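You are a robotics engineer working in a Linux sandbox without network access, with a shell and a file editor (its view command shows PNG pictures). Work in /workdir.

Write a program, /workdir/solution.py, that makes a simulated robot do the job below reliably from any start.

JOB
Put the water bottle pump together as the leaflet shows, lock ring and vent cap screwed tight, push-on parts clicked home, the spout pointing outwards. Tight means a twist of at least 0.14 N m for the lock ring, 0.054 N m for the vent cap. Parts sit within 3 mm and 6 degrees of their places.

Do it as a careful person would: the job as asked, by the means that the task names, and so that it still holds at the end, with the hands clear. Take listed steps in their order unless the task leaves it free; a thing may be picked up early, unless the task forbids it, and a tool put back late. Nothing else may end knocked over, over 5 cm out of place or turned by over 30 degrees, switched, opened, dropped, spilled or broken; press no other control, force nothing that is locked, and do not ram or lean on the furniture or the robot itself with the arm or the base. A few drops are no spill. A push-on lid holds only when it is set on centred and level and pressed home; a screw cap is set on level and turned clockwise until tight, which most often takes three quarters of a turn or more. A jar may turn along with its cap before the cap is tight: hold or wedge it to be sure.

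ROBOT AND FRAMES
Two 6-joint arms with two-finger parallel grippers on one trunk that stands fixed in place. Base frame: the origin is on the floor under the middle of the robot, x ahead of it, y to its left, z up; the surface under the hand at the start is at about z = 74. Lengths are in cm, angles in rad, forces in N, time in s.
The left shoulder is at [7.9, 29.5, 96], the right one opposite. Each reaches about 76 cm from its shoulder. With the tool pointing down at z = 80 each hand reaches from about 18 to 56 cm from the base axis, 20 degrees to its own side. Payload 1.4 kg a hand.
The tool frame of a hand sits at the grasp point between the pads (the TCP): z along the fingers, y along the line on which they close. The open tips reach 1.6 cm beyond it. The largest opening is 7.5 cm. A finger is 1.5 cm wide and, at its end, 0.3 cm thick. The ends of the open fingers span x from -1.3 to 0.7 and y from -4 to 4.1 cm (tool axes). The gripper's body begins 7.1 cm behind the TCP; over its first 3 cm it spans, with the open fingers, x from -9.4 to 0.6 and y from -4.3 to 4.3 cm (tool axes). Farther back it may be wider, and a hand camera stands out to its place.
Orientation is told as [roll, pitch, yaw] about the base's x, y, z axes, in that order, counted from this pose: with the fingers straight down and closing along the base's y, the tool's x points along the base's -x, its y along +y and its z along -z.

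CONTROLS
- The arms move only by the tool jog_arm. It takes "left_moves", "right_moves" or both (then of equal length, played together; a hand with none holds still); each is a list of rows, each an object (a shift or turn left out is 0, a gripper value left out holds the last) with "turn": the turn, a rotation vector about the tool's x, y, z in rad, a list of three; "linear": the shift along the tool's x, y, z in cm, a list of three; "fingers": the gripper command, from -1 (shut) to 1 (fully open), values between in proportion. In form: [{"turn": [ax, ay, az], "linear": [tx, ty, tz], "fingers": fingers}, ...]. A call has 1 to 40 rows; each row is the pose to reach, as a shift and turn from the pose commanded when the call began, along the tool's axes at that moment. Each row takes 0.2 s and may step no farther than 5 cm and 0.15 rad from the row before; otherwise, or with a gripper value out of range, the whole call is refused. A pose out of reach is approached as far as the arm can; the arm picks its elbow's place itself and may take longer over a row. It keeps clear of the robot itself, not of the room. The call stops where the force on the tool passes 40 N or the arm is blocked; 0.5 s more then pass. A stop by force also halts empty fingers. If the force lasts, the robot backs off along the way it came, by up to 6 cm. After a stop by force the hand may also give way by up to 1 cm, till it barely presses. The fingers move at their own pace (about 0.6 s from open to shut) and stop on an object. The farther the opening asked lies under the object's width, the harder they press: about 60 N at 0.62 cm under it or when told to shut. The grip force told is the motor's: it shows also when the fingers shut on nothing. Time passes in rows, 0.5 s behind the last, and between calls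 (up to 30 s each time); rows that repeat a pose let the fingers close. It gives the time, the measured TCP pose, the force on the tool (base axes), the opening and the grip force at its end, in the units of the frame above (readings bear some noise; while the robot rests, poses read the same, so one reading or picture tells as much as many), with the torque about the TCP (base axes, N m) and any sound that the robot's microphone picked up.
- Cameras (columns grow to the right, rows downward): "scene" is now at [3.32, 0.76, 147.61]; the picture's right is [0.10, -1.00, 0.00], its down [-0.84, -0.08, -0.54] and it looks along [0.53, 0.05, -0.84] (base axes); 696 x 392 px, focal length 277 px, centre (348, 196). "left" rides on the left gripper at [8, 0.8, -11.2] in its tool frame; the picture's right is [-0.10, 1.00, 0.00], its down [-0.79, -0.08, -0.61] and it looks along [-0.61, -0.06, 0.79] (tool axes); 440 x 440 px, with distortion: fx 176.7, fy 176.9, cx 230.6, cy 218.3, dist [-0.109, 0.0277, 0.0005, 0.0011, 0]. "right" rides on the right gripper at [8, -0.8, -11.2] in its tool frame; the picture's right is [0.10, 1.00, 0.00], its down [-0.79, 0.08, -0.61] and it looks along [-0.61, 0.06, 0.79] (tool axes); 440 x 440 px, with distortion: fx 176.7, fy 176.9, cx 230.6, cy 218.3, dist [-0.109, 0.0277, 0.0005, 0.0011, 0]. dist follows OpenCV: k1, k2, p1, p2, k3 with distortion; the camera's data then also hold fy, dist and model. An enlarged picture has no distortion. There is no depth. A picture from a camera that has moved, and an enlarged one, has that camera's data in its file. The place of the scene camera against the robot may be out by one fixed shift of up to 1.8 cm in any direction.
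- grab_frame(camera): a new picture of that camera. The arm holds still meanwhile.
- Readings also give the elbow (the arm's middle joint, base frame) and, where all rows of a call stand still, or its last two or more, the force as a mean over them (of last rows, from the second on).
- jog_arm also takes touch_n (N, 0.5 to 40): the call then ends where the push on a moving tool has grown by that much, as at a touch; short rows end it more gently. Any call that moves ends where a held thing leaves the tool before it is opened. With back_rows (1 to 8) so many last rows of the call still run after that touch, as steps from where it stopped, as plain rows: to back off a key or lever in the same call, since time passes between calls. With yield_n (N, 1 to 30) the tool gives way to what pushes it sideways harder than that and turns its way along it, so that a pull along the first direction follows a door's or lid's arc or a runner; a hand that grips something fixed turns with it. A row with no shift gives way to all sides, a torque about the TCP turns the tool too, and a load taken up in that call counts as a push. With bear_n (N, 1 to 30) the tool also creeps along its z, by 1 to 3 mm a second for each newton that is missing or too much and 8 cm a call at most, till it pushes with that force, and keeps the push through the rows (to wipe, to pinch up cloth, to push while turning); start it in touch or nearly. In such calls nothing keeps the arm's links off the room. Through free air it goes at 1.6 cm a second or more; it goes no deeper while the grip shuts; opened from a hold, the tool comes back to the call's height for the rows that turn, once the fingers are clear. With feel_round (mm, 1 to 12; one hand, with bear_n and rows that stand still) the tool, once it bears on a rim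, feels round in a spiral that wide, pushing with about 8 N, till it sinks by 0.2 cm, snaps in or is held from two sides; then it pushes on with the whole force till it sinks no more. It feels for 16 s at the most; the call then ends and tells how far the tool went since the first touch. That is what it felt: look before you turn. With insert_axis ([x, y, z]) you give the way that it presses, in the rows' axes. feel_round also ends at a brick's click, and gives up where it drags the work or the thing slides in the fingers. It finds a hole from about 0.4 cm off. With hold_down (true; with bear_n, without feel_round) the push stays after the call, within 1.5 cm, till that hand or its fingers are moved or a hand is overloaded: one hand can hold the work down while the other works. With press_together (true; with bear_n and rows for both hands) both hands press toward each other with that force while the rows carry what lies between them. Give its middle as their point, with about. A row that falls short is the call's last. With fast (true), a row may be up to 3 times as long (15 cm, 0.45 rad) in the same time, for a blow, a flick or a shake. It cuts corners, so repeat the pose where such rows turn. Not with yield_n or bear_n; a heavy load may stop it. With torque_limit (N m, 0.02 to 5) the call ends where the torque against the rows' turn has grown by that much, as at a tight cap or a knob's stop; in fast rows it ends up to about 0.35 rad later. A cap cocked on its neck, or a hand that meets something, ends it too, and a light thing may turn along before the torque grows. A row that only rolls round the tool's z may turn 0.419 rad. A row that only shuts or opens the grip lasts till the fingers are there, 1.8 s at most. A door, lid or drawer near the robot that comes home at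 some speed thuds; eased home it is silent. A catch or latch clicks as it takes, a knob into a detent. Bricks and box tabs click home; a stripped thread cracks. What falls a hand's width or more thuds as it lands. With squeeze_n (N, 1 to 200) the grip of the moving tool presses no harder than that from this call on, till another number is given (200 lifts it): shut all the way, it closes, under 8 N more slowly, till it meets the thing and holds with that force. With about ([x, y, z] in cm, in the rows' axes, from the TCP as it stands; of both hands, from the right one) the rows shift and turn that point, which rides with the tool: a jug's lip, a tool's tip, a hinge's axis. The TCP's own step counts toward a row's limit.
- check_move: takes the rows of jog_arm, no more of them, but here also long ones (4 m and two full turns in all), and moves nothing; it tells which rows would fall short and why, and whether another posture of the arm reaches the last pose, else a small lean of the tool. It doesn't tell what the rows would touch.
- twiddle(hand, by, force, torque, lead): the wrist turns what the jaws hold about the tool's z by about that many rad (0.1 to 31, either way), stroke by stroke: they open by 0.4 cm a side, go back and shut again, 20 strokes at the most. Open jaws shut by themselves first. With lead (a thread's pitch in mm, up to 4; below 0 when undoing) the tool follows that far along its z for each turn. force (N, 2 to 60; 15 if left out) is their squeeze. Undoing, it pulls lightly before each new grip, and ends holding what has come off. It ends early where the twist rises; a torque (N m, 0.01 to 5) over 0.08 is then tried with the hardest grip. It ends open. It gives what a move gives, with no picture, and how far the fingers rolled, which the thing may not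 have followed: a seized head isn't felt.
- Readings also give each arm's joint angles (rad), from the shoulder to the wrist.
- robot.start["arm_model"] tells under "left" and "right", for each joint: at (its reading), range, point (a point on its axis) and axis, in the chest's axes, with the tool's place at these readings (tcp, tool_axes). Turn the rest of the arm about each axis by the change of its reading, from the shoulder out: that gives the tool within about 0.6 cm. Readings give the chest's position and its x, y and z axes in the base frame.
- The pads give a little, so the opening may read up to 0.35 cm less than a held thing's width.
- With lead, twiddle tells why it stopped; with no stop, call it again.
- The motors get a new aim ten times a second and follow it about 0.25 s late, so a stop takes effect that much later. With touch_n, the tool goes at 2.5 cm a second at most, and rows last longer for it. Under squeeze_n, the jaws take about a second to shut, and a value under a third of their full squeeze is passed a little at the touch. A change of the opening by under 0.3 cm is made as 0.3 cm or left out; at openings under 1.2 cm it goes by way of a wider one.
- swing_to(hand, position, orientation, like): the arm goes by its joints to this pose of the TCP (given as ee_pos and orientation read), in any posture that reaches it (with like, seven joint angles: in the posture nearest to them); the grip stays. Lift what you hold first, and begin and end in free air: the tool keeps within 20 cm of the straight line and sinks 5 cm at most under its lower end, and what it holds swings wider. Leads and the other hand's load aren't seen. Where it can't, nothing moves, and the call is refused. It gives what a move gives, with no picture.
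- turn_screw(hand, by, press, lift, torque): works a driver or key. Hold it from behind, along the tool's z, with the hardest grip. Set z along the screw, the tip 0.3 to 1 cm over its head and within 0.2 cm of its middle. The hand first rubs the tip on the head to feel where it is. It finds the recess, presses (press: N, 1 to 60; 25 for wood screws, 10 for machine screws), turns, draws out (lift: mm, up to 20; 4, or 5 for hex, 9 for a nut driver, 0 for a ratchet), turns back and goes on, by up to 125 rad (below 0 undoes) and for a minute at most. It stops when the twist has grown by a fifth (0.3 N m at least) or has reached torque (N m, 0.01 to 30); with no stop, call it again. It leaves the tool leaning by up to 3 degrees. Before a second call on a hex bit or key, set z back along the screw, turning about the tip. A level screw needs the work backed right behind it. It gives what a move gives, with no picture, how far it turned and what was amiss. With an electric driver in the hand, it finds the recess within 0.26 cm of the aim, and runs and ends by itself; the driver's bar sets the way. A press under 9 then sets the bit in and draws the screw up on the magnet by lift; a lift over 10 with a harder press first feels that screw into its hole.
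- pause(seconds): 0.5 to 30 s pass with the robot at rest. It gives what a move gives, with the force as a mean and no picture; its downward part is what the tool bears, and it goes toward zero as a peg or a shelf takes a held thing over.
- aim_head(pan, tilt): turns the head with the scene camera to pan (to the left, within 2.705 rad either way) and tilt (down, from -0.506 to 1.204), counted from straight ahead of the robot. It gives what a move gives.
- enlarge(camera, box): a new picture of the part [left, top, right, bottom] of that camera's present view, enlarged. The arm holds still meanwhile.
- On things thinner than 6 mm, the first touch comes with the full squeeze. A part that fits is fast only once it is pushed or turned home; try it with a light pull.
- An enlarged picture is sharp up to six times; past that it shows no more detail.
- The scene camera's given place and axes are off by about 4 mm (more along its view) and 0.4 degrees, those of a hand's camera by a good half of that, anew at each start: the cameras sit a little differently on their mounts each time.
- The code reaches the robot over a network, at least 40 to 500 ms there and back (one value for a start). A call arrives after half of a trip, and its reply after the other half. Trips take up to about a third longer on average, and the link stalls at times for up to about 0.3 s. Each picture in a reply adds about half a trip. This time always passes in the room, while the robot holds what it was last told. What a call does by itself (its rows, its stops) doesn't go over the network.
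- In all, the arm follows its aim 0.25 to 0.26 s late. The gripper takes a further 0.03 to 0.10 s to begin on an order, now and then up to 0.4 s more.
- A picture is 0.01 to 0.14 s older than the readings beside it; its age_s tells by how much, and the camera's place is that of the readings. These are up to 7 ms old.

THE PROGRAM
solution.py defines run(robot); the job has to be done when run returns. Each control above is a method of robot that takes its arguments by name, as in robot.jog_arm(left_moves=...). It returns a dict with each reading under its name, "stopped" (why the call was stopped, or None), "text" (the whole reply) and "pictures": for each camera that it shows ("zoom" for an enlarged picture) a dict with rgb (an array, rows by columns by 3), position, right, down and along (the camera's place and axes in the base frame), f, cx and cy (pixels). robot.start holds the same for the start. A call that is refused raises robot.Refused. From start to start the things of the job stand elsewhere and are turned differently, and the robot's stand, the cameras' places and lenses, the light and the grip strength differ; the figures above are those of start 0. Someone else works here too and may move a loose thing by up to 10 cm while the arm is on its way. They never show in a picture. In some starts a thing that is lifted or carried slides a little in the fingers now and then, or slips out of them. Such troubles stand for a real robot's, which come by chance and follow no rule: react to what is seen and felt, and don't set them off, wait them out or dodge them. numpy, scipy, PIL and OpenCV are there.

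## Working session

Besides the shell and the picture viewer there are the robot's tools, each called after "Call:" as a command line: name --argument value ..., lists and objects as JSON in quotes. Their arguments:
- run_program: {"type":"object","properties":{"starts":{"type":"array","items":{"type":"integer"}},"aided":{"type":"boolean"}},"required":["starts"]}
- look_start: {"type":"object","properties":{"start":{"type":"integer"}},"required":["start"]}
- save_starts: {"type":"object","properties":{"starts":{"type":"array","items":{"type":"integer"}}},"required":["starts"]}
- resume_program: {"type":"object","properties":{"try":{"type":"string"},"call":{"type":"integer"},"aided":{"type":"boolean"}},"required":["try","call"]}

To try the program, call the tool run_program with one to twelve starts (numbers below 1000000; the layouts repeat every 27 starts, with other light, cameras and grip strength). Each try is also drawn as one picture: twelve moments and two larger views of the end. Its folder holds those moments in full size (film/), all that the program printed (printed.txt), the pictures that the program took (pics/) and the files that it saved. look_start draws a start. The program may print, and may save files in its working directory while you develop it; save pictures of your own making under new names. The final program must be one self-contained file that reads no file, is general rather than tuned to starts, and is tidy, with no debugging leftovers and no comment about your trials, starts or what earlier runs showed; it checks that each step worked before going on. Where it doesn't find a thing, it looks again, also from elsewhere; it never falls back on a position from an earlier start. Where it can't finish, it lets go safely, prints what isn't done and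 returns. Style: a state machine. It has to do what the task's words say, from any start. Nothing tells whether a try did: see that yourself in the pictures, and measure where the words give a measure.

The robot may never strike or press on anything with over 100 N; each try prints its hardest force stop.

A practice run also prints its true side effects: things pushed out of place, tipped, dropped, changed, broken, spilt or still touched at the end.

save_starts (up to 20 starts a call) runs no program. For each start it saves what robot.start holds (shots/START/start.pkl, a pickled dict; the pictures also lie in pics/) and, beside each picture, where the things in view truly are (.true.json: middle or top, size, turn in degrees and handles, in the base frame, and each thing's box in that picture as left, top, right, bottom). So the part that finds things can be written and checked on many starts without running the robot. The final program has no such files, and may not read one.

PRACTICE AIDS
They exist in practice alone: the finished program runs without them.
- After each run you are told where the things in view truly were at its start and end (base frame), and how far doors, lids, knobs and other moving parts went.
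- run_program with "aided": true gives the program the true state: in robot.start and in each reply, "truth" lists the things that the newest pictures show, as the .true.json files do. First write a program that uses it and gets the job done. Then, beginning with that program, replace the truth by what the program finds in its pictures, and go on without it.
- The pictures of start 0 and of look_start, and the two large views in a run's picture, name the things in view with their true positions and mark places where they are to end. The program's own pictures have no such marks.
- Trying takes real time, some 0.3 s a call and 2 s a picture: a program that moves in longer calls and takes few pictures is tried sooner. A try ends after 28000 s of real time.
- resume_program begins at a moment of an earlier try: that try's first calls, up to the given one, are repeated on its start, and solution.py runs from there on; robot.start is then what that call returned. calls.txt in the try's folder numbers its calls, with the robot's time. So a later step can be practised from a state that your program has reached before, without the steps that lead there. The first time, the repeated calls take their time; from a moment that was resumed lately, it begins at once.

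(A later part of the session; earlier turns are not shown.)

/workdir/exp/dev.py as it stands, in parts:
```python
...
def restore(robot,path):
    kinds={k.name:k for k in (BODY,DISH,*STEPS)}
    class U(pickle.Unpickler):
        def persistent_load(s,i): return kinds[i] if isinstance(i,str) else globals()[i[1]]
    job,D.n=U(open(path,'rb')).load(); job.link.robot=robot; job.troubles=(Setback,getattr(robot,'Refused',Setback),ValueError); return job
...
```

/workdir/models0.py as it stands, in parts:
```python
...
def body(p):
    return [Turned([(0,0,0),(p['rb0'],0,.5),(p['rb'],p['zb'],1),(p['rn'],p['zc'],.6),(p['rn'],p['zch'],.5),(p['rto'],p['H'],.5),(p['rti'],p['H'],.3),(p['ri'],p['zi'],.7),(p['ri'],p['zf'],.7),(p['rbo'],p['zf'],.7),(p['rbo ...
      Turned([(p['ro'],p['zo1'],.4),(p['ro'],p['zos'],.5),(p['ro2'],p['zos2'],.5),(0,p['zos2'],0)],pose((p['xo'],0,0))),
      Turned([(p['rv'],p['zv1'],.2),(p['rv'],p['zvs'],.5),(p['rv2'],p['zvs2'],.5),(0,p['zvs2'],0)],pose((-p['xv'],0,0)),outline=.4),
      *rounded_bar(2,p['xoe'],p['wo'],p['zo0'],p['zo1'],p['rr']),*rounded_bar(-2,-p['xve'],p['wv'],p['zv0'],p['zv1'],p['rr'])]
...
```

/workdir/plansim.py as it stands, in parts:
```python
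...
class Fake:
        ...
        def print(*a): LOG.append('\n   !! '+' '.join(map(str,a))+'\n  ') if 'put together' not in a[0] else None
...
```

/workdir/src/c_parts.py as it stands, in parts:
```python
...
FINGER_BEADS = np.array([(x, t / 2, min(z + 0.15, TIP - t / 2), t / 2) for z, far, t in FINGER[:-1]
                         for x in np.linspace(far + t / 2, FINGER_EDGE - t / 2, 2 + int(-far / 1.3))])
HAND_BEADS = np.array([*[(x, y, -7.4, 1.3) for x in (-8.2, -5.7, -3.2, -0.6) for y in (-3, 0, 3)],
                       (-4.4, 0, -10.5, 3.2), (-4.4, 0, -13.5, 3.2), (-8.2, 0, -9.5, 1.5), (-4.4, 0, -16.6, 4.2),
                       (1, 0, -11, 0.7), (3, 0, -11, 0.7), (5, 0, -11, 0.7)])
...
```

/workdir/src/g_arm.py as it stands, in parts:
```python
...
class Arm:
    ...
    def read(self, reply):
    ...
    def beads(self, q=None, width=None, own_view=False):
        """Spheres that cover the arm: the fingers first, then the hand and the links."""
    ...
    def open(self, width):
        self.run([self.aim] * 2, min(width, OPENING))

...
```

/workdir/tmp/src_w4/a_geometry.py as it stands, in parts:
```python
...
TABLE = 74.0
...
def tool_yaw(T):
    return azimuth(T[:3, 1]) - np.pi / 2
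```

```bash
cd /workdir && cat src/l_fit.py src/m_job.py exp/dev.py
```

```text
# ---------------------------------------------------------------- fitting parts

PUSH_ON = (CAGE, PIPE, SPOUT, TOP)
PUSHES = (16, 24, 30, 34)               # N
TIGHT = {RING: 0.14, CAP: 0.054}        # N m
THREAD_TURN = 6 * np.pi
SLIPPING_GRIP = 23                      # N; the pads slip on a tight ring or cap before its thread suffers


class Fitter(Bench):
    """Sets parts on the pump, pushes them home and screws them tight."""

    holder = None

    def look_at_both(self, camera, part):
        seen = self.sight.look(camera, self.body, least=0.45)
        return self.sight.look(camera, part, least=0.45) and seen

    def inspect(self, arm, part):
        """Looks at a part on the pump from where the hand is, and with the hand clear. Tells if it was seen."""
        seen = False
        if norm(arm.pose[:3, 3] - part.middle) < 8:
            seen = self.look_at_both(arm, part)
            self.withdraw(arm)
        elif self.view([arm], part.middle, 22.0) is None:
            raise Setback(f"the {part.kind.name} can't be looked at")
        return self.look_at_both(arm, part) or seen

    def off_seat(self, part):
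        """How far the part is beside and above its seat, and how far it is tilted or turned."""
        T = inv(self.body.pose @ part.kind.seat) @ part.pose
        if part.kind is BALL:
            return norm(apply(T, BALL.middle)[:2]), (apply(T, BALL.middle) - BALL.middle)[2], 0.0
        return norm(T[:2, 3]), T[2, 3], angle_between(T[:3, 2], EZ) if part.kind.round else norm(rotvec(T[:3, :3]))

    # ------------------------------------------------------------ holding the pump

    def hold(self, helper, kind):
        """Stands the fingertips on the table, either side of one of the pump's arms, and grips that arm."""
        if self.holder is None:
            grasp = self.holding(helper, kind, self.body.pose)
            self.reach(self.body, grasp)
            self.holder, helper.grasp = helper, grasp
            helper.bear(apply(helper.pose, (FINGER_EDGE, 0, TIP)), 12)
            helper.shut(200)
            self.body.loosen(variance(0.2, 0.2, 0, 0, 0, 0.05))
            if abs(helper.width - grasp.width) > 0.4:
                raise Setback("the pump isn't held")

    def let_go(self):
        helper, self.holder = self.holder, None
        if helper is not None:
            helper.open(helper.grasp.opening)
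            helper.relax()
            self.body.loosen(variance(0.2, 0.2, 0, 0, 0, 0.04))
            self.lift(helper, helper.grasp.rise)

    # ------------------------------------------------------------ setting a part on

    def approach(self, arm):
        """Brings what the hand holds over its seat. Returns its seated pose in the body's frame."""
        part = arm.load
        room = self.work_room(arm, part.kind, self.body.pose)
        ways = room and list(self.approaches(room, part.kind, inv(part.local), self.body.pose))
        if not ways:
            raise Setback(f"the {part.kind.name} can't be fitted as it is held")
        place = min(ways, key=lambda way: way[0])[1]
        self.travel(arm, arm.joints_for(lifted(self.body.pose @ place, part.kind.entry + 4) @ inv(part.local), 0.03))
        return place

    def land(self, arm, target, below=0.0):
        """Lands the held part at the pose that target() gives from the latest pictures, and that much lower."""
        part, turn = arm.load, 0.05 if arm.load.kind.round else 0.015

        def look():
            if not self.sight.look(arm, self.body, least=0.45):
                raise Lost(self.body)
            self.check_load(arm)
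            if not self.sight.look(arm, part, least=0.45):
                raise Setback(f"the {part.kind.name} can't be seen in the hand")

        look()
        arm.slide_to(lifted(target(), 1.5) @ inv(part.local))
        for attempt in range(5):
            T = lifted(target(), -below / 2)
            if not arm.hover(T @ inv(part.local), T[:3, 3], 0.05 + 0.02 * attempt, 0.02, turn, HOVER + below / 60) and attempt:
                break
            look()
            if attempt == 0:
                self.look_at_both(self.sight.head, part)
        T = lifted(target(), -below)
        arm.descend(T @ inv(part.local), T[:3, 3])

    def lower(self, arm, place, height):
        """Sinks the held part, along the line of its seat, to this height over it."""
        part, T = arm.load, self.body.pose @ place
        for _ in range(4):
            depth = self.off_seat(part)[1] - height
            if depth > 0.1:
                middle = lifted(T, height + max(depth - 1.3, 0))
                arm.sink(middle @ inv(part.local), middle[:3, 3], min(depth, 1.3))

    def push(self, arm, point, forces=PUSHES):
        """Pushes down harder and harder, until something clicks home."""
        for force in forces:
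            if not self.link.clicked:
                arm.bear(point, force)
                arm.relax()

    def hook(self, arm, place):
        """Passes the lock ring's lip over the bellows, whose top it only just clears."""
        ring, bellows = arm.load, self.parts[BELLOWS]
        shift = -0.03 * unit((arm.chain.points[0] - bellows.middle) * (1, 1, 0))

        def target():
            return pose(apply(bellows.pose, 6.15 * EZ) + shift - 1.55 * EZ, (self.body.pose @ place)[:3, :3])

        for _ in range(5):
            self.land(arm, target, below=0.7)
            before = ring.local.copy()
            self.look_at_both(arm, ring)
            pivot = gap(ring.local, before)[3:]
            if (inv(bellows.pose) @ ring.pose)[2, 3] + 1.55 < 5.75 and norm(pivot) < 0.04:
                return
            arm.slide_to(lifted(arm.pose, 2))
        raise Setback("the lock ring catches on the bellows")

    def leave(self, arm):
        """Lets the part go where it is on the pump; all but the push-on parts then drop into place."""
        part = arm.load
        T, kind = part.pose, part.kind
        if kind not in PUSH_ON:
            T = lifted(self.body.pose @ kind.seat, kind.thread)
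        in_neck = kind is CAGE and apply(inv(self.body.pose) @ arm.pose, TIP * EZ)[2] < NECK + 0.25
        self.release(arm, 0.6 if in_neck else 1.2)      # fingers that open in the neck would jam there
        part.put(T, self.body, variance(0.12, 0.12, 0.4, 0.06, 0.06, 0.05))

    def set_on(self, arm):
        """Puts what the hand holds on the pump; a push-on part is pushed home."""
        part, self.link.clicked = arm.load, False
        kind, place = part.kind, self.approach(arm)
        if kind is RING:
            self.hook(arm, place)
            self.lower(arm, place, 1.4)
        else:
            if kind.brace:
                self.hold(self.partner(arm), kind)
            self.land(arm, lambda: lifted(self.body.pose @ place, kind.entry))
        if kind is BELLOWS:
            self.lower(arm, place, 0.0)
        if kind in (*PUSH_ON, CAP):
            self.lower(arm, place, kind.entry - 0.4)
        if kind in PUSH_ON:
            arm.shut(200)
            self.push(arm, part.pose[:3, 3])
        self.leave(arm)

    def press(self, arm, part):
        """Presses on the top of a part that stands proud, with the fingertips; those for the seal straddle the boss."""
        kind, at = part.kind, self.body.pose
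        if kind.brace:
            self.hold(self.partner(arm), kind)
        top = (kind.bulk[kind.bulk[:, 0] == 0, 2].max() + max(self.off_seat(part)[1], 0)) * EZ
        tool = tip_at(top, tool_axes(np.pi, kind.lean))
        ways = list(self.approaches(self.work_room(arm, kind, at) or self.room(arm), kind, tool, at))
        if not ways:
            raise Setback(f"the {kind.name} can't be reached")
        place = min(ways, key=lambda way: way[0] + self.whim * self.chance.random())[1]
        grasp = Grasp(arm, at, at @ place @ tool, 0.0, self.body.columns()[:, 3].max())
        grasp.opening = 2.3 if kind is SEAL else 0.0
        self.reach(self.body, grasp)
        self.push(arm, apply(arm.pose, TIP * EZ), (24, 32, 36) if kind in PUSH_ON else (5,))
        part.attach(kind.seat, self.body, variance(0.12, 0.12, 0.4, 0.06, 0.06, 0.1))

    # ------------------------------------------------------------ screwing

    def stroke(self, arm, part, lean, yaws, grip):
        """Turns back with open fingers, grips the part if asked, turns clockwise and opens. Returns the twist."""
        centre, opening = part.pose[:3, 3] + (part.kind.hold - TIP) * EZ, min(part.kind.width + 1.5, OPENING)
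        now = np.mean(yaws) + wrap(tool_yaw(arm.pose) - np.mean(yaws))
        arm.circle(centre, lean, np.linspace(now, yaws[0], 2 + int(abs(now - yaws[0]) / 0.1))[1:])
        if grip:
            arm.shut(SLIPPING_GRIP)
            if abs(arm.width - part.kind.width) > 0.4:
                raise Setback(f"the fingers miss the {part.kind.name}")
        arm.circle(centre, lean, yaws, 3.0 * grip)
        twist = (arm.q - arm.aim)[5] * STIFFNESS[5] / 100
        arm.relax(opening)
        return twist

    def point_outwards(self, arm, spout):
        self.hold(self.partner(arm), SPOUT)
        self.reach(self.body, Grasp(arm, self.body.pose, spout.pose @ from_above(SPOUT), SPOUT.width, TABLE + PUMP_TOP))
        yaw = tool_yaw(arm.pose)
        self.stroke(arm, spout, SPOUT.lean, yaw + np.linspace(0, wrap(azimuth(-self.body.pose[:3, 0]) - yaw), 4), True)
        spout.attach(SPOUT.seat, self.body, variance(0.05, 0.05, 0.05, 0.02, 0.02, 0.15))

    def screw(self, arm, part):
        """Turns the ring or cap on until it stops, and the twist shows twice running that it is tight."""
        kind = part.kind
        if self.holder is None:
            self.park(arm)
            self.hold(self.partner(arm), kind)
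        grasp, lean, yaws = self.turning(arm, kind, self.body.pose)
        if len(yaws) < 4:
            raise Setback(f"no room to turn the {kind.name}")
        self.reach(self.body, grasp)
        twists, span = [self.stroke(arm, part, lean, yaws, grip=False)], np.ptp(yaws)
        for _ in range(4 + int(1.4 * THREAD_TURN / span)):
            twists.append(self.stroke(arm, part, lean, yaws, grip=True))
            if min(twists[-2:]) > min(np.median(twists), twists[0] + 0.04) + 1.8 * TIGHT[kind]:
                return
            part.local[2, 3] = max(part.local[2, 3] - kind.thread * span / THREAD_TURN, kind.seat[2, 3])
        raise Setback(f"the {kind.name} doesn't get tight")


# ---------------------------------------------------------------- the job

PATIENCE = 45       # states gone through for one part before giving up


class Job(Fitter):
    """The state machine: each state does one thing and returns the next state.

    wake -> survey -> fetch -> fit -> check [-> tighten -> check] -> advance -> survey ... -> finish
    A check that fails leads to mend, a setback anywhere to recover, and too many of them to give_up."""

    def __init__(self, robot):
        super().__init__(robot)
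        self.troubles = (Setback, robot.Refused, ValueError)
        self.todo, self.uncalibrated = list(STEPS), list(self.arms)
        self.worker, self.tight, self.visits, self.mendings = None, False, 0, 0

    @property
    def part(self):
        return self.parts[self.todo[0]]

    def work(self, state):
        while state is not None:
            self.visits += 1
            try:
                state = state() if self.visits <= PATIENCE else self.give_up()
            except self.troubles as trouble:
                print(f"{state.__name__}: {trouble}")
                self.whim = min(self.whim + 0.7, 3.0)
                state = self.recover

    def wake(self):
        """Clears the view, finds the parts and learns the arms' errors."""
        for arm in self.arms:
            arm.follow([arm.home], OPENING)
        self.sight.find()
        self.uncalibrated = [arm for arm in self.uncalibrated if not self.calibrate(arm)]
        return self.survey

    def survey(self):
        """Checks where things are, and searches for the pump and the next part if they have gone."""
        for arm in self.arms:
            self.park(arm)
        self.sight.find()
        for part in (self.body, self.dish if self.part.parent is self.dish else self.part):
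            if not part.known and not self.seek(part):
                raise Setback(f"the {part.kind.name} is nowhere to be seen")
        if self.uncalibrated and self.whim > 0:
            self.calibrate(self.uncalibrated.pop())
            return self.survey
        return self.fetch

    def fetch(self):
        """Gets the pump to a place where the step can be done, and the part into the hand that does it."""
        workers = self.station(self.part.kind)
        if workers and self.part.parent is self.body:
            self.worker = workers[0]
            return self.check
        self.worker = workers and self.bring(self.part, workers)
        return self.fit if self.worker else self.survey

    def fit(self):
        self.set_on(self.worker)
        return self.check

    def check(self):
        """Looks whether the part sits in its place."""
        part, kind = self.part, self.part.kind
        seen = self.inspect(self.worker, part)
        beside, above, tilt = self.off_seat(part)
        if kind in PUSH_ON and self.link.clicked:
            if kind is SPOUT and seen and tilt > 0.07:
                self.point_outwards(self.worker, part)
                return self.check
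            return self.advance
        proud = kind.thread if not self.tight else 0.0
        if not seen or beside > 0.28 or tilt > 0.09 or not -0.4 < above < proud + 0.28:
            return self.mend
        if kind.thread and not self.tight:
            return self.tighten
        return self.mend if kind in PUSH_ON and self.mendings < 2 else self.advance

    def tighten(self):
        self.screw(self.worker, self.part)
        self.tight = True
        self.part.loosen(variance(0, 0, 0.3, 0, 0, 0))
        return self.check

    def mend(self):
        """Presses a part that stands proud, and takes one that is out of place up again."""
        part, kind = self.part, self.part.kind
        beside, above, tilt = self.off_seat(part)
        self.mendings += 1
        if self.mendings % 4 == 0:
            part.forget()
            raise Lost(part)
        if kind is SEAL or (kind in (*PUSH_ON, BELLOWS) and beside < 0.3 and tilt < 0.09 and self.mendings % 4 < 3):
            self.press(self.worker, part)
            return self.check
        self.withdraw(self.worker)
        self.let_go()
        self.tight = False
        self.worker = self.bring(part, [self.worker])
        return self.fit if self.worker else self.survey

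    def advance(self):
        """Counts the part as fitted, and clears the hands."""
        part = self.part
        if part.kind not in (BELLOWS, SPOUT):
            part.attach(part.kind.seat, self.body, variance([0.03] * 3, [0.01] * 3))
        self.body.fitted.append(part)
        self.todo.pop(0)
        self.link.clicked, self.tight, self.visits, self.mendings, self.whim = False, False, 0, 0, 0.0
        self.withdraw(self.worker)
        self.park(self.worker)
        self.let_go()
        return self.survey if self.todo else self.finish

    def recover(self):
        """Gets both hands clear and empty."""
        if self.sight.table is None:
            return self.wake
        for arm in self.arms:
            part = arm.load
            if part is not None and part.upright and self.body.known and part is not self.body:
                beside, above, _ = self.off_seat(part)
                if beside < 0.5 and above < part.kind.entry - 0.3:
                    self.leave(arm)
        for arm in sorted(self.arms, key=lambda arm: -arm.pose[2, 3]):
            if arm is not self.holder:
                self.withdraw(arm)
        self.let_go()
        for arm in sorted(self.arms, key=lambda arm: arm.load is not None):
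            if arm.load is not None:
                self.sight.find()
                self.put_away(arm)
            self.park(arm)
        return self.survey if self.todo else self.finish

    def finish(self):
        for arm in self.arms:
            self.park(arm)
        print("The pump is put together.")

    def give_up(self):
        try:
            self.recover()
        except self.troubles as trouble:
            print(f"give_up: {trouble}")
        print("Not done: " + (", ".join(kind.name for kind in self.todo) or "clearing the hands"))


def run(robot):
    job = Job(robot)
    job.work(job.wake)


import pickle,time,traceback,os,builtins
np.set_printoptions(precision=2,suppress=True,linewidth=200)
LIMIT=1800
KEEP=False
TROUBLES=4
class Dev:
    def __init__(s): s.f=open('log.txt','w'); s.n=0; s.k=0; s.t=0; s.truth={}; s.rec=[]; s.t0=time.time(); s.made=0; s.job=None
D=None
def log(*a): D.f.write('[%d %.0f] '%(D.n,D.t)+' '.join(str(x) for x in a)+'\n'); D.f.flush()
class TooLong(BaseException): pass
_call=Link.call
def call(self,name,**k):
    D.made+=1
    if D.made>LIMIT: raise TooLong()
    r=_call(self,name,**k); D.n+=1; D.t=r.get('time_s',D.t)
    for t in r.get('truth') or []: D.truth[t['name']]=t
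    if 'left_ee_pos' in r:
        D.rec.append((D.n,name,{a:b for a,b in k.items() if not a.endswith('moves')},{a:b for a,b in r.items() if a not in('pictures','truth')},[(a.aim.copy(),a.q.copy(),a.pose) for a in self.arms]))
        extra=[l for l in r['text'].split('\n') if l.strip() and not l.startswith(('time_s','left_','right_','left joints','right joints','chest','head pan','truth'))]
        if r['stopped'] or extra: log('   REPLY',name,r['stopped'],' | '.join(extra)[:300])
    return r
Link.call=call
def overlay(view,things,screens,label,size=260):
    im=(255*(view.rgb[:,:,::-1]/255.)**.75).astype(np.uint8); L=Outline(view,things,screens)
    u=np.vstack([view.project(things[0][1][:3,3])[None],L.pixels]); c=(u.min(0)+u.max(0))/2; w=max((u.max(0)-u.min(0)).max()/2*1.15+10,50)
    s=size/(2*w)*(1 if view.camera.side=='scene' else -1); M=np.array([[s,0,size/2-s*c[0]],[0,s,size/2-s*c[1]]])
    im=cv2.warpAffine(im,M,(size,size),flags=cv2.INTER_CUBIC if abs(s)>1 else cv2.INTER_AREA)
    for p in L.pixels@M[:,:2].T+M[:,2]: cv2.circle(im,tuple((p*16).round().astype(int).tolist()),6,(0,255,0),-1,cv2.LINE_AA,4)
    cv2.putText(im,label,(3,12),0,.42,(0,255,255),1,cv2.LINE_AA); os.makedirs('ov',exist_ok=True); cv2.imwrite('ov/%03d.jpg'%D.k,im)
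_fit=Sight.fit
def fit_(self,view,part,reach=0.):
    f=_fit(self,view,part,reach); D.k+=1; d=gap(f.T,part.pose); D.fit=f
    log('  fit#%d'%D.k,view.camera.side[0],part.kind.name,'%.2f'%f.score,f.count,d[:3],np.degrees(d[3:]).round(1))
    overlay(view,[(s,f.T@a) for s,a in part.shapes()],self.screens(view.camera,part),'%d %s %s %.2f'%(D.k,view.camera.side[0],part.kind.name,f.score))
    if KEEP or f.score<.55:
        v={k:x for k,x in view.__dict__.items() if k not in('camera','planes','directed')}
        pickle.dump((v,view.camera.side,part.kind.name,part.pose,f.T,[(k.name,a) for k,a in part.members()],[(a.pose,a.width) for a in self.link.arms]),open('ov/%03d.pkl'%D.k,'wb'))
    return f
Sight.fit=fit_
def show(x): return x.kind.name if isinstance(x,Part) else x.side if isinstance(x,(Arm,Head)) else '%s %.2f'%(x.arm.side,x.slant) if isinstance(x,Grasp) else x.name if isinstance(x,Kind) else '%.2f'%x if isinstance(x,float) else str(x) if isinstance(x,(bool,np.bool_)) else ' '.join(map(show,x)) if isinstance(x,(list,tuple)) and len(x)<4 else ''
def traced(cls,*names,after=False):
    for name in names:
        def wrap_(fn,name):
            def g(self,*a,**k):
                if not after: log(' '+name,*map(show,a))
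                r=fn(self,*a,**k)
                if after: log(' '+name,*map(show,a),'->',show(r))
                return r
            g.__name__=name
            return g
        setattr(cls,name,wrap_(getattr(cls,name),name))
traced(Job,'take','put_down','move','hold','let_go','land','hook','hand_over','push','leave','press','seek','put_away','point_outwards')
traced(Job,'station','stroke','inspect','calibrate',after=True)
traced(Sight,'search','calibrate_lens',after=True)
_tinted=Sight.tinted
def tinted_(self,*a):
    r=_tinted(self,*a)
    if not r: log('  NOT TINTED')
    return r
Sight.tinted=tinted_
def miss_of(arm,T,point):
    return np.r_[apply(arm.pose@inv(T),point)-point,np.degrees(gap(arm.pose,T)[3:])]
_hover=Arm.hover
def hover_(self,T,point,*a,**k):
    n=D.n; r=_hover(self,T,point,*a,**k); q,m=self.nearest(T,point,np.arange(6)==1,np.ones(6))
    log('  hover',self.side[0],D.n-n,'calls; miss',m[:3],np.degrees(m[3:]).round(1),'up %.0f'%(1000*(q[1]-self.q[1])),'lag',((self.aim-self.q)*1000).round().astype(int)); return r
Arm.hover=hover_
_desc=Arm.descend
def desc_(self,T,point,*a,**k):
    r=_desc(self,T,point,*a,**k); log('  descend',miss_of(self,T,point),'F',self.wrench.round()); return r
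Arm.descend=desc_
def checkpoint(job,name):
    r,tr=job.link.robot,job.troubles; job.link.robot=job.troubles=None
    class P(pickle.Pickler):
        def persistent_id(s,o): return o.name if isinstance(o,Kind) else ('cls',o.__name__) if isinstance(o,type) and globals().get(o.__name__) is o else None
    os.makedirs('cp',exist_ok=True); tb=job.sight.table
    if tb is not None: cells=tb.cells; tb.cells=cells.astype(np.float32); tb.wall_distance=tb.wall_distance.astype(np.float32)
    with open('cp/%s.pkl'%name,'wb') as f: P(f).dump((job,D.n))
    if tb is not None: tb.cells=cells
    job.link.robot,job.troubles=r,tr
def restore(robot,path):
    kinds={k.name:k for k in (BODY,DISH,*STEPS)}
    class U(pickle.Unpickler):
        def persistent_load(s,i): return kinds[i] if isinstance(i,str) else globals()[i[1]]
    job,D.n=U(open(path,'rb')).load(); job.link.robot=robot; job.troubles=(Setback,getattr(robot,'Refused',Setback),ValueError); return job
def state_(name):
    fn=getattr(Job,name)
    def g(self):
        if name in('survey','fetch','fit','check','tighten','mend','recover'): checkpoint(self,'%d_%s'%(D.n,name))
        log('STATE',name,self.todo[0].name if self.todo else '','real %.0f'%(time.time()-D.t0))
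        try: r=fn(self)
        except Exception as e:
            log('TROUBLE',repr(e),' < '.join(f.name for f in traceback.extract_tb(e.__traceback__)[::-1] if f.name!='g')[:150])
            if not isinstance(e,Setback): log(traceback.format_exc())
            D.troubles=getattr(D,'troubles',[])+[self.todo[0].name if self.todo else '']
            if D.troubles.count(D.troubles[-1])>TROUBLES: raise TooLong()
            raise
        if name=='check' and self.part.known: log(' off seat %.2f %.2f %.3f'%self.off_seat(self.part),'clicked',self.link.clicked)
        if name=='wake': log(' parts',[(p.kind.name.split()[-1],p.middle[:2].round().astype(int).tolist() if p.known else None) for p in self.parts.values()])
        return r
    g.__name__=name; setattr(Job,name,g)
for _n in 'wake survey fetch fit check tighten mend advance recover finish give_up'.split(): state_(_n)
def dev_run(robot,fn):
    global D
    D=Dev()
    for t in robot.start.get('truth') or []: D.truth[t['name']]=t
    try: fn(robot)
    except BaseException: log(traceback.format_exc()); print('EXC',traceback.format_exc()[-300:])
    pickle.dump(D.rec,open('rec.pkl','wb')); log('real %.0f s'%(time.time()-D.t0))
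_run=run
def main(robot): _run(robot)
def run(robot): dev_run(robot,main)
```

```bash
cd /workdir && cat sub.py mk.sh last.sh; ls exp runs | head -80; grep -h ' stroke ' runs/0[23]*/log.txt | awk '{printf "%s %s %s | ", $4,$6,$NF}' | cut -c1-1500; echo; grep -h -i 'leant' runs/032_start*/printed.txt runs/032_start*/log.txt | head -5 | cut -c1-300
```

```text
def sub(f,a,b,n=1):
    f='/workdir/'+f if not f.startswith('/') else f
    s=open(f).read(); assert s.count(a)>=1,(f,a); assert n==0 or s.count(a)==1,('many',f,a); open(f,'w').write(s.replace(a,b))
#!/bin/bash
# usage: mk.sh experiment.py  -> solution.py = src + experiment
cat src/*.py "$@" > solution.py; python -m py_compile solution.py
#!/bin/bash
# usage: last.sh [pattern-to-drop] : log of the newest run
d=$(ls -dt runs/*/ | head -1); echo $d; grep -Ev "${1:-park }" $d/log.txt | cut -c1-${2:-170}
exp:
bot3.py
common.py
dev.py
e1.py
e10.py
e11.py
e12.py
e13.py
e14.py
e15.py
e16.py
e17.py
e18.py
e19.py
e2.py
e3.py
e4.py
e5.py
e6.py
e7.py
e8.py
e9.py

runs:
001_start0
003_start0
004_start0
004_start4
005_start4
006_start4
007_start0
008_start0
009_start0
010_start0
011_start0
012_start0
013_start0
014_start0
015_start0
016_start0
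017_start0
018_start0
019_start0
020_start0
021_start0
022_start0
023_start0
024_start0
025_start0
026_start0
027_start0
028_start0
029_start0
030_start0
031_start1
032_start1
032_start2
032_start3
lock off -1.] | lock off 6.] | lock off 1.] | lock off 0.] | lock off 3.] | lock off 2.] | lock off 4.] | lock off 4.] | right ring -0.43 | right ring -0.41 | right ring -0.44 | right ring -0.43 | right ring -0.39 | right ring -0.42 | right ring -0.35 | right ring -0.45 | right ring -0.37 | right ring -0.35 | right ring -0.33 | right ring -0.48 | right ring -0.48 | right ring -0.44 | right ring -0.43 | right ring -0.32 | right ring -0.42 | right ring -0.51 | right ring -0.47 | right ring -0.39 | right ring -0.34 | right ring -0.42 | right ring -0.45 | right ring -0.63 | right ring -0.97 | right ring -1.06 | right ring -1.02 | right ring -1.01 | right ring -1.05 | right ring -1.05 | right ring -1.02 | right ring -1.06 | right ring -1.01 | right ring -1.00 | right ring -1.04 | right ring -0.99 | right ring -1.04 | right ring -0.48 | right ring -1.03 | right ring -1.04 | right ring -1.03 | right ring -0.97 | right ring -1.09 | right ring -1.04 | right ring -1.00 | right ring -1.02 | right ring -1.04 | right ring -1.02 | right ring -0.83 | right ring -1.02 | right ring -1.04 | right ring -1.05 | right ring -1.00 | right ring -0.86 | right ring -1.02 | right ring -1.03 | right ring -1.02 | right ring -0.91 | right ring -1.00 | right ring -1.01 | right ring -0.98 | right ring -0.97 | right ring -1.03 | right ring -0.96 | right ring -1.02 | right ring -1.02 | right ring -1.07 | right ring -1.08 | right ring -1.00 | right ring -0.94 | right ring -1.09 | right ring -1.03 | right ring 

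[801 1018]    REPLY jog_arm None the left forearm leant on something, up to 8 N
[802 1020]    REPLY jog_arm None the left forearm leant on something, up to 6 N
[805 1027]    REPLY jog_arm None the left forearm leant on something, up to 8 N
[806 1028]    REPLY jog_arm None the left forearm leant on something, up to 6 N
[809 1036]    REPLY jog_arm None the left forearm leant on something, up to 8 N
```

```bash
cd /workdir && cat src/d_fit.py | head -150; cat off.py | head -40
```

```text
# ---------------------------------------------------------------- fitting shapes to pictures

def camera_frame(picture):
    axes = np.array([picture["right"], picture["down"], picture["along"]], float).T
    return pose(picture["position"], Rotation.from_matrix(axes).as_matrix())


class View:
    """An undistorted picture with its camera."""

    def __init__(self, picture):
        self.frame = self.told = camera_frame(picture)
        self.f, self.centre = float(picture["f"]), np.array([picture["cx"], picture["cy"]], float) - 0.5
        self.rgb = np.ascontiguousarray(picture["rgb"])
        self.size = np.array(self.rgb.shape[1::-1])
        r, g, b = cv2.split(cv2.GaussianBlur(self.rgb.astype(np.float32), (0, 0), 0.8))
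        self.planes = cv2.merge([(r + g + b) / 3, 1.2 * (r - g), 1.2 * (b - g)])

    @property
    def eye(self):
        return self.frame[:3, 3]

    def project(self, points):
        c = apply(inv(self.frame), points)
        return self.centre + self.f * c[..., :2] / np.maximum(c[..., 2:], 1e-3)

    def ray(self, pixel):
        return self.frame[:3, :3] @ unit(np.r_[(np.asarray(pixel) - self.centre) / self.f, 1])

    def on_plane(self, pixel, z):
        d = self.ray(pixel)
        return self.eye + d * (z - self.eye[2]) / min(d[2], -1e-3)

    def inside(self, pixels, margin=2):
        return ((pixels > margin) & (pixels < self.size - 1 - margin)).all(-1)

    def sample(self, image, pixels):
        return cv2.remap(image, pixels.astype(np.float32), None, cv2.INTER_LINEAR, borderMode=cv2.BORDER_REPLICATE)


class Outline:
    """The visible edges of some things in a view, and how they move with the first thing's pose."""

    def __init__(self, view, things, screens=(), spacing=5.0):
        origin = things[0][1][:3, 3]
        step = spacing * norm(view.eye - origin) / view.f
        rows = []
        for shape, T in things:
            e = np.vstack([piece.edges(apply(inv(T), view.eye), step) for piece in shape])
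            R = T[:3, :3]
            rows.append(np.c_[apply(T, e[:, :3]), e[:, 3:6] @ R.T, e[:, 6:9] @ R.T, e[:, 9]])
        e = np.vstack(rows)
        e = e[view.inside(view.project(e[:, :3]))]
        e = e[~hidden([*things, *screens], e[:, :3] + 0.025 * e[:, 6:9], view.eye)]
        self.points, self.weight = e[:, :3], e[:, 9]
        self.pixels = view.project(self.points)
        t = view.project(self.points + 0.01 * e[:, 3:6]) - self.pixels
        self.along = t / np.maximum(np.linalg.norm(t, axis=1, keepdims=True), 1e-9)
        self.across = np.c_[self.along[:, 1], -self.along[:, 0]]
        depth = apply(inv(view.frame), self.points)[:, 2:]
        g = np.c_[view.f * self.across, -((self.pixels - view.centre) * self.across).sum(1)] / depth
        g = g @ view.frame[:3, :3].T
        self.jacobian = np.c_[g, np.cross(self.points - origin, g)]

    def find_edges(self, view, reach, keep=5):
        """For each point, the offsets across the outline of the clearest edges, and their clearness."""
        s = np.arange(-reach - 2, reach + 3)
        line = self.pixels[:, None] + s[None, :, None] * self.across[:, None]
        profile = sum(view.sample(view.planes, line + k * self.along[:, None]) for k in (-1.5, 0, 1.5)) / 3
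        g = np.linalg.norm(profile[:, 2:] - profile[:, :-2], axis=2) / 2
        left, mid, right = g[:, :-2], g[:, 1:-1], g[:, 2:]
        contrast = mid / (0.02 * profile[:, 2:-2, 0] + 1.2)
        clear = np.where((mid > left) & (mid >= right), contrast ** 2 / (1 + contrast ** 2), 0)
        clear *= np.sqrt(mid / (ndimage.maximum_filter1d(g, 9, axis=1)[:, 1:-1] + 1e-6))
        offset = s[2:-2] + 0.5 * (right - left) / np.maximum(2 * mid - left - right, 1e-6)
        best = np.argsort(-clear, axis=1)[:, :keep]
        return np.take_along_axis(np.clip(offset, -reach, reach), best, 1), np.take_along_axis(clear, best, 1)


class Fit:
    """A fitted pose, the share of the outline that lies on edges, and the pose's information matrix."""

    def __init__(self, T, score, count, info):
        self.T, self.score, self.count, self.info = T, score, count, info


def spread(shift, tilt, turn=None, axis=EZ):
    """The information matrix of a pose known to within a shift, a tilt of the axis and a turn about it."""
    info = np.zeros((6, 6))
    info[:3, :3] = np.diag(np.ones(3) / np.square(shift))
    along = np.outer(axis, axis)
    info[3:, 3:] = (np.eye(3) - along) / tilt ** 2 + along / (tilt if turn is None else turn) ** 2
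    return info


def refine(view, things, T, prior, screens=(), blurs=(5, 2.5, 1.3, 0.9), expected=None):
    """Fits things, given as (shape, pose in the first one's frame), to the picture's edges from pose T."""
    expected = T if expected is None else expected
    fit = Fit(T, 0.0, 0, np.zeros((6, 6)))
    for blur in blurs:
        line = Outline(view, [(shape, T @ at) for shape, at in things], screens)
        if len(line.points) < 10:
            return Fit(T, 0.0, 0, np.zeros((6, 6)))
        offset, clear = line.find_edges(view, int(2.5 * blur) + 2)
        J, d, off = line.jacobian, np.zeros(6), gap(T, expected)
        for sigma in blur * np.array([1.2, 1, 1, 0.8, 0.8, 0.7, 0.7]):
            miss = offset - (J @ d)[:, None]
            p = clear * np.exp(-0.5 * (miss / sigma) ** 2)
            total = p.sum(1) + 1e-9
            w = line.weight * total / (total + 0.25) / (4 * sigma ** 2)
            info = J.T @ (w[:, None] * J)
            d += np.linalg.solve(info + prior, J.T @ (w * (p * miss).sum(1) / total) - prior @ (off + d))
        T = nudged(T, d)
        near = (clear * np.exp(-0.5 * ((offset - (J @ d)[:, None]) / 1.2) ** 2)).max(1)
        fit = Fit(T, float(near @ line.weight / line.weight.sum()), len(near), info)
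    return fit


def slide(view, things, T, reach, screens=(), count=3):
    """The poses within reach of T, across the line of sight, at which the outline meets most edges."""
    line = Outline(view, [(shape, T @ at) for shape, at in things], screens)
    if len(line.points) < 10:
        return []
    if not hasattr(view, "directed"):
        small = cv2.GaussianBlur(view.planes, (0, 0), 1.0)
        gx, gy = (cv2.Sobel(small, cv2.CV_32F, *o, ksize=1) / 2 for o in ((1, 0), (0, 1)))
        level = (0.02 * small[..., 0] + 1.2) ** 2
        xx, xy, yy = ((a * b).sum(2) / level for a, b in ((gx, gx), (gx, gy), (gy, gy)))
        view.directed = [cv2.GaussianBlur(m / (1 + xx + yy), (0, 0), 1.5)[::2, ::2] for m in (xx - yy, 2 * xy)]
    depth = apply(inv(view.frame), T[:3, 3])[2]
    n = int(np.clip(reach * view.f / depth / 2, 2, 100))
    a, b = (np.pad(m, n) for m in view.directed)
    total = np.zeros((2 * n + 1, 2 * n + 1), np.float32)
    for (u, v), (nx, ny), w in zip((line.pixels / 2).round().astype(int), line.across, line.weight):
        window = np.s_[v:v + 2 * n + 1, u:u + 2 * n + 1]
        total += w * (nx * nx - ny * ny) * a[window] + w * 2 * nx * ny * b[window]
    peaks = np.argwhere(total == ndimage.maximum_filter(total, 7))
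    peaks = peaks[np.argsort(-total[tuple(peaks.T)])][:count]
    return [nudged(T, np.r_[view.frame[:3, :2] @ (2.0 * (p[::-1] - n)) * depth / view.f, 0, 0, 0]) for p in peaks]

import glob,os
_src=''.join(open(f).read() for f in sorted(glob.glob('/workdir/src/*.py')))+open('/workdir/exp/dev.py').read()
exec(compile(_src,'all','exec'),globals())
os.makedirs('/workdir/tmp/o',exist_ok=True); os.chdir('/workdir/tmp/o'); D=Dev()
def parked(H):
    for a in H.arms: a.q=a.home.copy(); a.aim=a.q.copy(); a.width=7.5
```

```bash
cd /workdir && for r in 030_start0 029_start0 028_start0 032_start3; do echo $r; grep -h ' stroke ' runs/$r/log.txt | awk '{printf "%s:%s ", $5,$NF}' | cut -c1-900; echo; done; cat > tmp/t1.py <<'E'
exec(open('/workdir/off.py').read())
H=restore(None,'/workdir/runs/032_start2/cp/388_fit.pkl')
for a in H.arms: print(a.side,a.q,a.chain.wrist_in_tool,a.load and a.load.kind.name,a.chain.axes)
print(H.body.pose, H.worker.side, H.worker.load.local)
E
python tmp/t1.py
```

```text
030_start0

029_start0

028_start0

032_start3
lock:-0.43 lock:-0.30 lock:-0.37 lock:-0.34 lock:-0.35 lock:-0.32 lock:-0.31 lock:-0.33 lock:-0.37 lock:-0.39 lock:-0.38 lock:-0.32 lock:-0.37 lock:-0.43 lock:-0.32 lock:-0.34 lock:-0.30 lock:-0.41 lock:-0.32 lock:-0.31 lock:-0.32 lock:-0.50 lock:-1.23 lock:-1.01 lock:-1.20 lock:-1.21 lock:-1.33 lock:-1.07 lock:-1.29 lock:-1.28 lock:-1.29 lock:-1.10 lock:-1.32 lock:-1.23 

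left [-0.35 -0.13  1.74  1.19  1.59  0.01] [ -4.4    0.   -16.63] None [[ 0.  0. -1.]
 [ 0.  1.  0.]
 [ 0.  1.  0.]
 [ 0.  1. -0.]
 [-1.  0.  0.]
 [ 0.  1.  0.]]
right [0.13 0.87 1.33 1.01 1.56 0.24] [ -4.41  -0.   -16.63] lock ring [[ 0.  0.  1.]
 [-0.  1.  0.]
 [-0.  1.  0.]
 [-0.  1. -0.]
 [ 1.  0. -0.]
 [-0.  1. -0.]]
[[-0.44 -0.9   0.   39.84]
 [ 0.9  -0.44  0.   -6.17]
 [-0.    0.    1.   73.99]
 [ 0.    0.    0.    1.  ]] right [[-0.87 -0.49  0.    0.17]
 [-0.49  0.87 -0.01  0.01]
 [-0.   -0.01 -1.    2.13]
 [ 0.    0.    0.    1.  ]]
```

```bash
cd /workdir && cat > tmp/t2.py <<'E'
exec(open('/workdir/off.py').read())
for run,cp in (('032_start2','744_tighten'),('032_start3','693_tighten')):
    H=restore(None,'/workdir/runs/%s/cp/%s.pkl'%(run,cp))
    rec=pickle.load(open('/workdir/runs/%s/rec.pkl'%run,'rb'))
    L,R=H.arms; shown=0
    for n,name,k,r,arms in rec:
        if n>int(cp.split('_')[0])+70 and name=='jog_arm':
            leant='leant' in r['text']
            for a,(aim,q,T) in zip(H.arms,arms): a.aim,a.q=aim,q; a.width=r[a.side+'_width']
            bl,br=L.beads(),R.beads()
            d=cdist(bl[:,:3],br[:,:3])-bl[:,3:]-br[:,3]
            nf=2*len(FINGER_BEADS)
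            i,j=np.unravel_index(d.argmin(),d.shape)
            d2=d[-9:]; i2,j2=np.unravel_index(d2.argmin(),d2.shape)
            h=bl[nf:,2]-bl[nf:,3]-TABLE
            if leant or n%4==0:
                print(n,leant,'min %.2f'%d.min(),i-nf,j-nf,'links %.2f'%d2.min(),i2,j2-nf,'table %.2f'%h.min(),h.argmin(),'tipz %.2f'%(bl[:nf,2]-bl[:nf,3]).min(), 'yaw %.2f'%tool_yaw(R.pose))
                shown+=leant
            if shown>3: break
print(len(HAND_BEADS))
E
python tmp/t2.py | tail -42
```

```text
1164 False min 1.54 -22 -27 links 2.31 8 19 table 2.11 19 tipz 73.73 yaw -1.43
1168 False min 1.70 -22 -27 links 2.40 8 19 table 2.11 19 tipz 73.73 yaw -1.43
1172 False min 1.54 -22 -27 links 2.25 8 19 table 2.11 19 tipz 73.73 yaw -1.43
1176 False min 1.67 -22 -27 links 2.41 8 19 table 2.08 19 tipz 73.73 yaw -1.44
1180 False min 1.53 -22 -27 links 2.33 8 19 table 2.10 19 tipz 73.73 yaw -1.44
1184 False min 1.55 -22 -27 links 2.25 8 19 table 2.13 19 tipz 73.76 yaw -1.43
1188 False min 2.01 -22 -30 links 2.55 8 19 table 2.11 19 tipz 73.76 yaw -1.43
1192 False min 1.58 -22 -27 links 2.28 8 19 table 2.12 19 tipz 73.76 yaw -1.43
1196 False min 1.66 -22 -27 links 2.31 8 19 table 2.10 19 tipz 73.76 yaw -1.43
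1200 False min 1.56 -22 -27 links 2.25 8 19 table 2.10 19 tipz 73.76 yaw -1.44
1204 False min 1.57 -22 -27 links 2.20 8 19 table 2.10 19 tipz 73.76 yaw -1.44
1208 False min 1.82 -22 -27 links 2.43 8 19 table 2.10 19 tipz 73.77 yaw -1.43
1212 False min 1.68 -22 -27 links 2.35 8 19 table 2.04 19 tipz 73.74 yaw -1.43
1216 False min 0.88 -22 -27 links 1.90 8 19 table 2.05 19 tipz 73.74 yaw -1.43
1220 False min 0.89 -22 -27 links 1.88 8 19 table 2.04 19 tipz 73.74 yaw -1.43
1224 False min 0.92 -22 -27 links 1.98 8 19 table 2.04 19 tipz 73.74 yaw -1.43
1228 False min 0.93 -22 -27 links 1.98 8 19 table 2.05 19 tipz 73.75 yaw -1.43
1232 False min 0.92 -22 -27 links 1.94 8 19 table 2.03 19 tipz 73.76 yaw -1.44
1236 False min 1.73 -22 -27 links 2.31 8 19 table 2.03 19 tipz 73.75 yaw -1.44
1240 False min 0.90 -22 -27 links 1.92 8 19 table 2.02 19 tipz 73.75 yaw -1.44
1244 False min 0.98 -22 -27 links 1.94 8 19 table 2.03 19 tipz 73.75 yaw -1.43
1248 False min 0.93 -22 -27 links 1.88 8 19 table 2.01 19 tipz 73.75 yaw -1.44
1252 False min 0.97 -22 -27 links 1.92 8 19 table 2.00 19 tipz 73.75 yaw -1.44
1256 False min 0.91 -22 -27 links 1.96 8 19 table 1.99 19 tipz 73.75 yaw -1.44
1260 False min 0.99 -22 -27 links 1.88 8 19 table 2.01 19 tipz 73.75 yaw -1.44
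1264 False min 0.96 -22 -27 links 1.88 8 19 table 2.01 19 tipz 73.75 yaw -1.44
764 False min 1.25 -53 -61 links 3.36 8 19 table 2.19 19 tipz 73.64 yaw -0.40
768 False min 1.24 -53 -61 links 3.35 8 19 table 2.19 19 tipz 73.64 yaw -0.40
772 False min 1.22 -53 -61 links 3.32 8 19 table 2.19 19 tipz 73.64 yaw -0.40
776 False min 1.29 -53 -61 links 3.35 8 19 table 2.19 19 tipz 73.64 yaw -0.39
780 False min 1.27 -53 -61 links 3.39 8 19 table 2.19 19 tipz 73.64 yaw -0.40
784 False min 1.26 -53 -61 links 3.35 8 19 table 2.19 19 tipz 73.64 yaw -0.40
788 False min 1.35 -53 -61 links 3.35 8 19 table 2.19 19 tipz 73.64 yaw -0.40
792 False min 1.32 -53 -61 links 3.31 8 19 table 2.16 19 tipz 73.64 yaw -0.40
796 False min 1.28 -53 -61 links 3.26 8 19 table 2.16 19 tipz 73.64 yaw -0.40
800 False min 1.34 -53 -61 links 3.35 8 19 table 2.16 19 tipz 73.64 yaw -0.41
801 True min 1.13 -22 -30 links 1.92 8 19 table 2.13 19 tipz 73.65 yaw -1.19
802 True min 1.46 -22 -27 links 1.98 8 19 table 2.12 19 tipz 73.64 yaw -1.23
804 False min 1.35 -53 -61 links 3.35 8 19 table 2.11 19 tipz 73.64 yaw -0.39
805 True min 1.16 -22 -27 links 1.99 8 19 table 2.13 19 tipz 73.65 yaw -1.22
806 True min 1.46 -22 -27 links 2.13 8 19 table 2.12 19 tipz 73.64 yaw -1.25
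19
```

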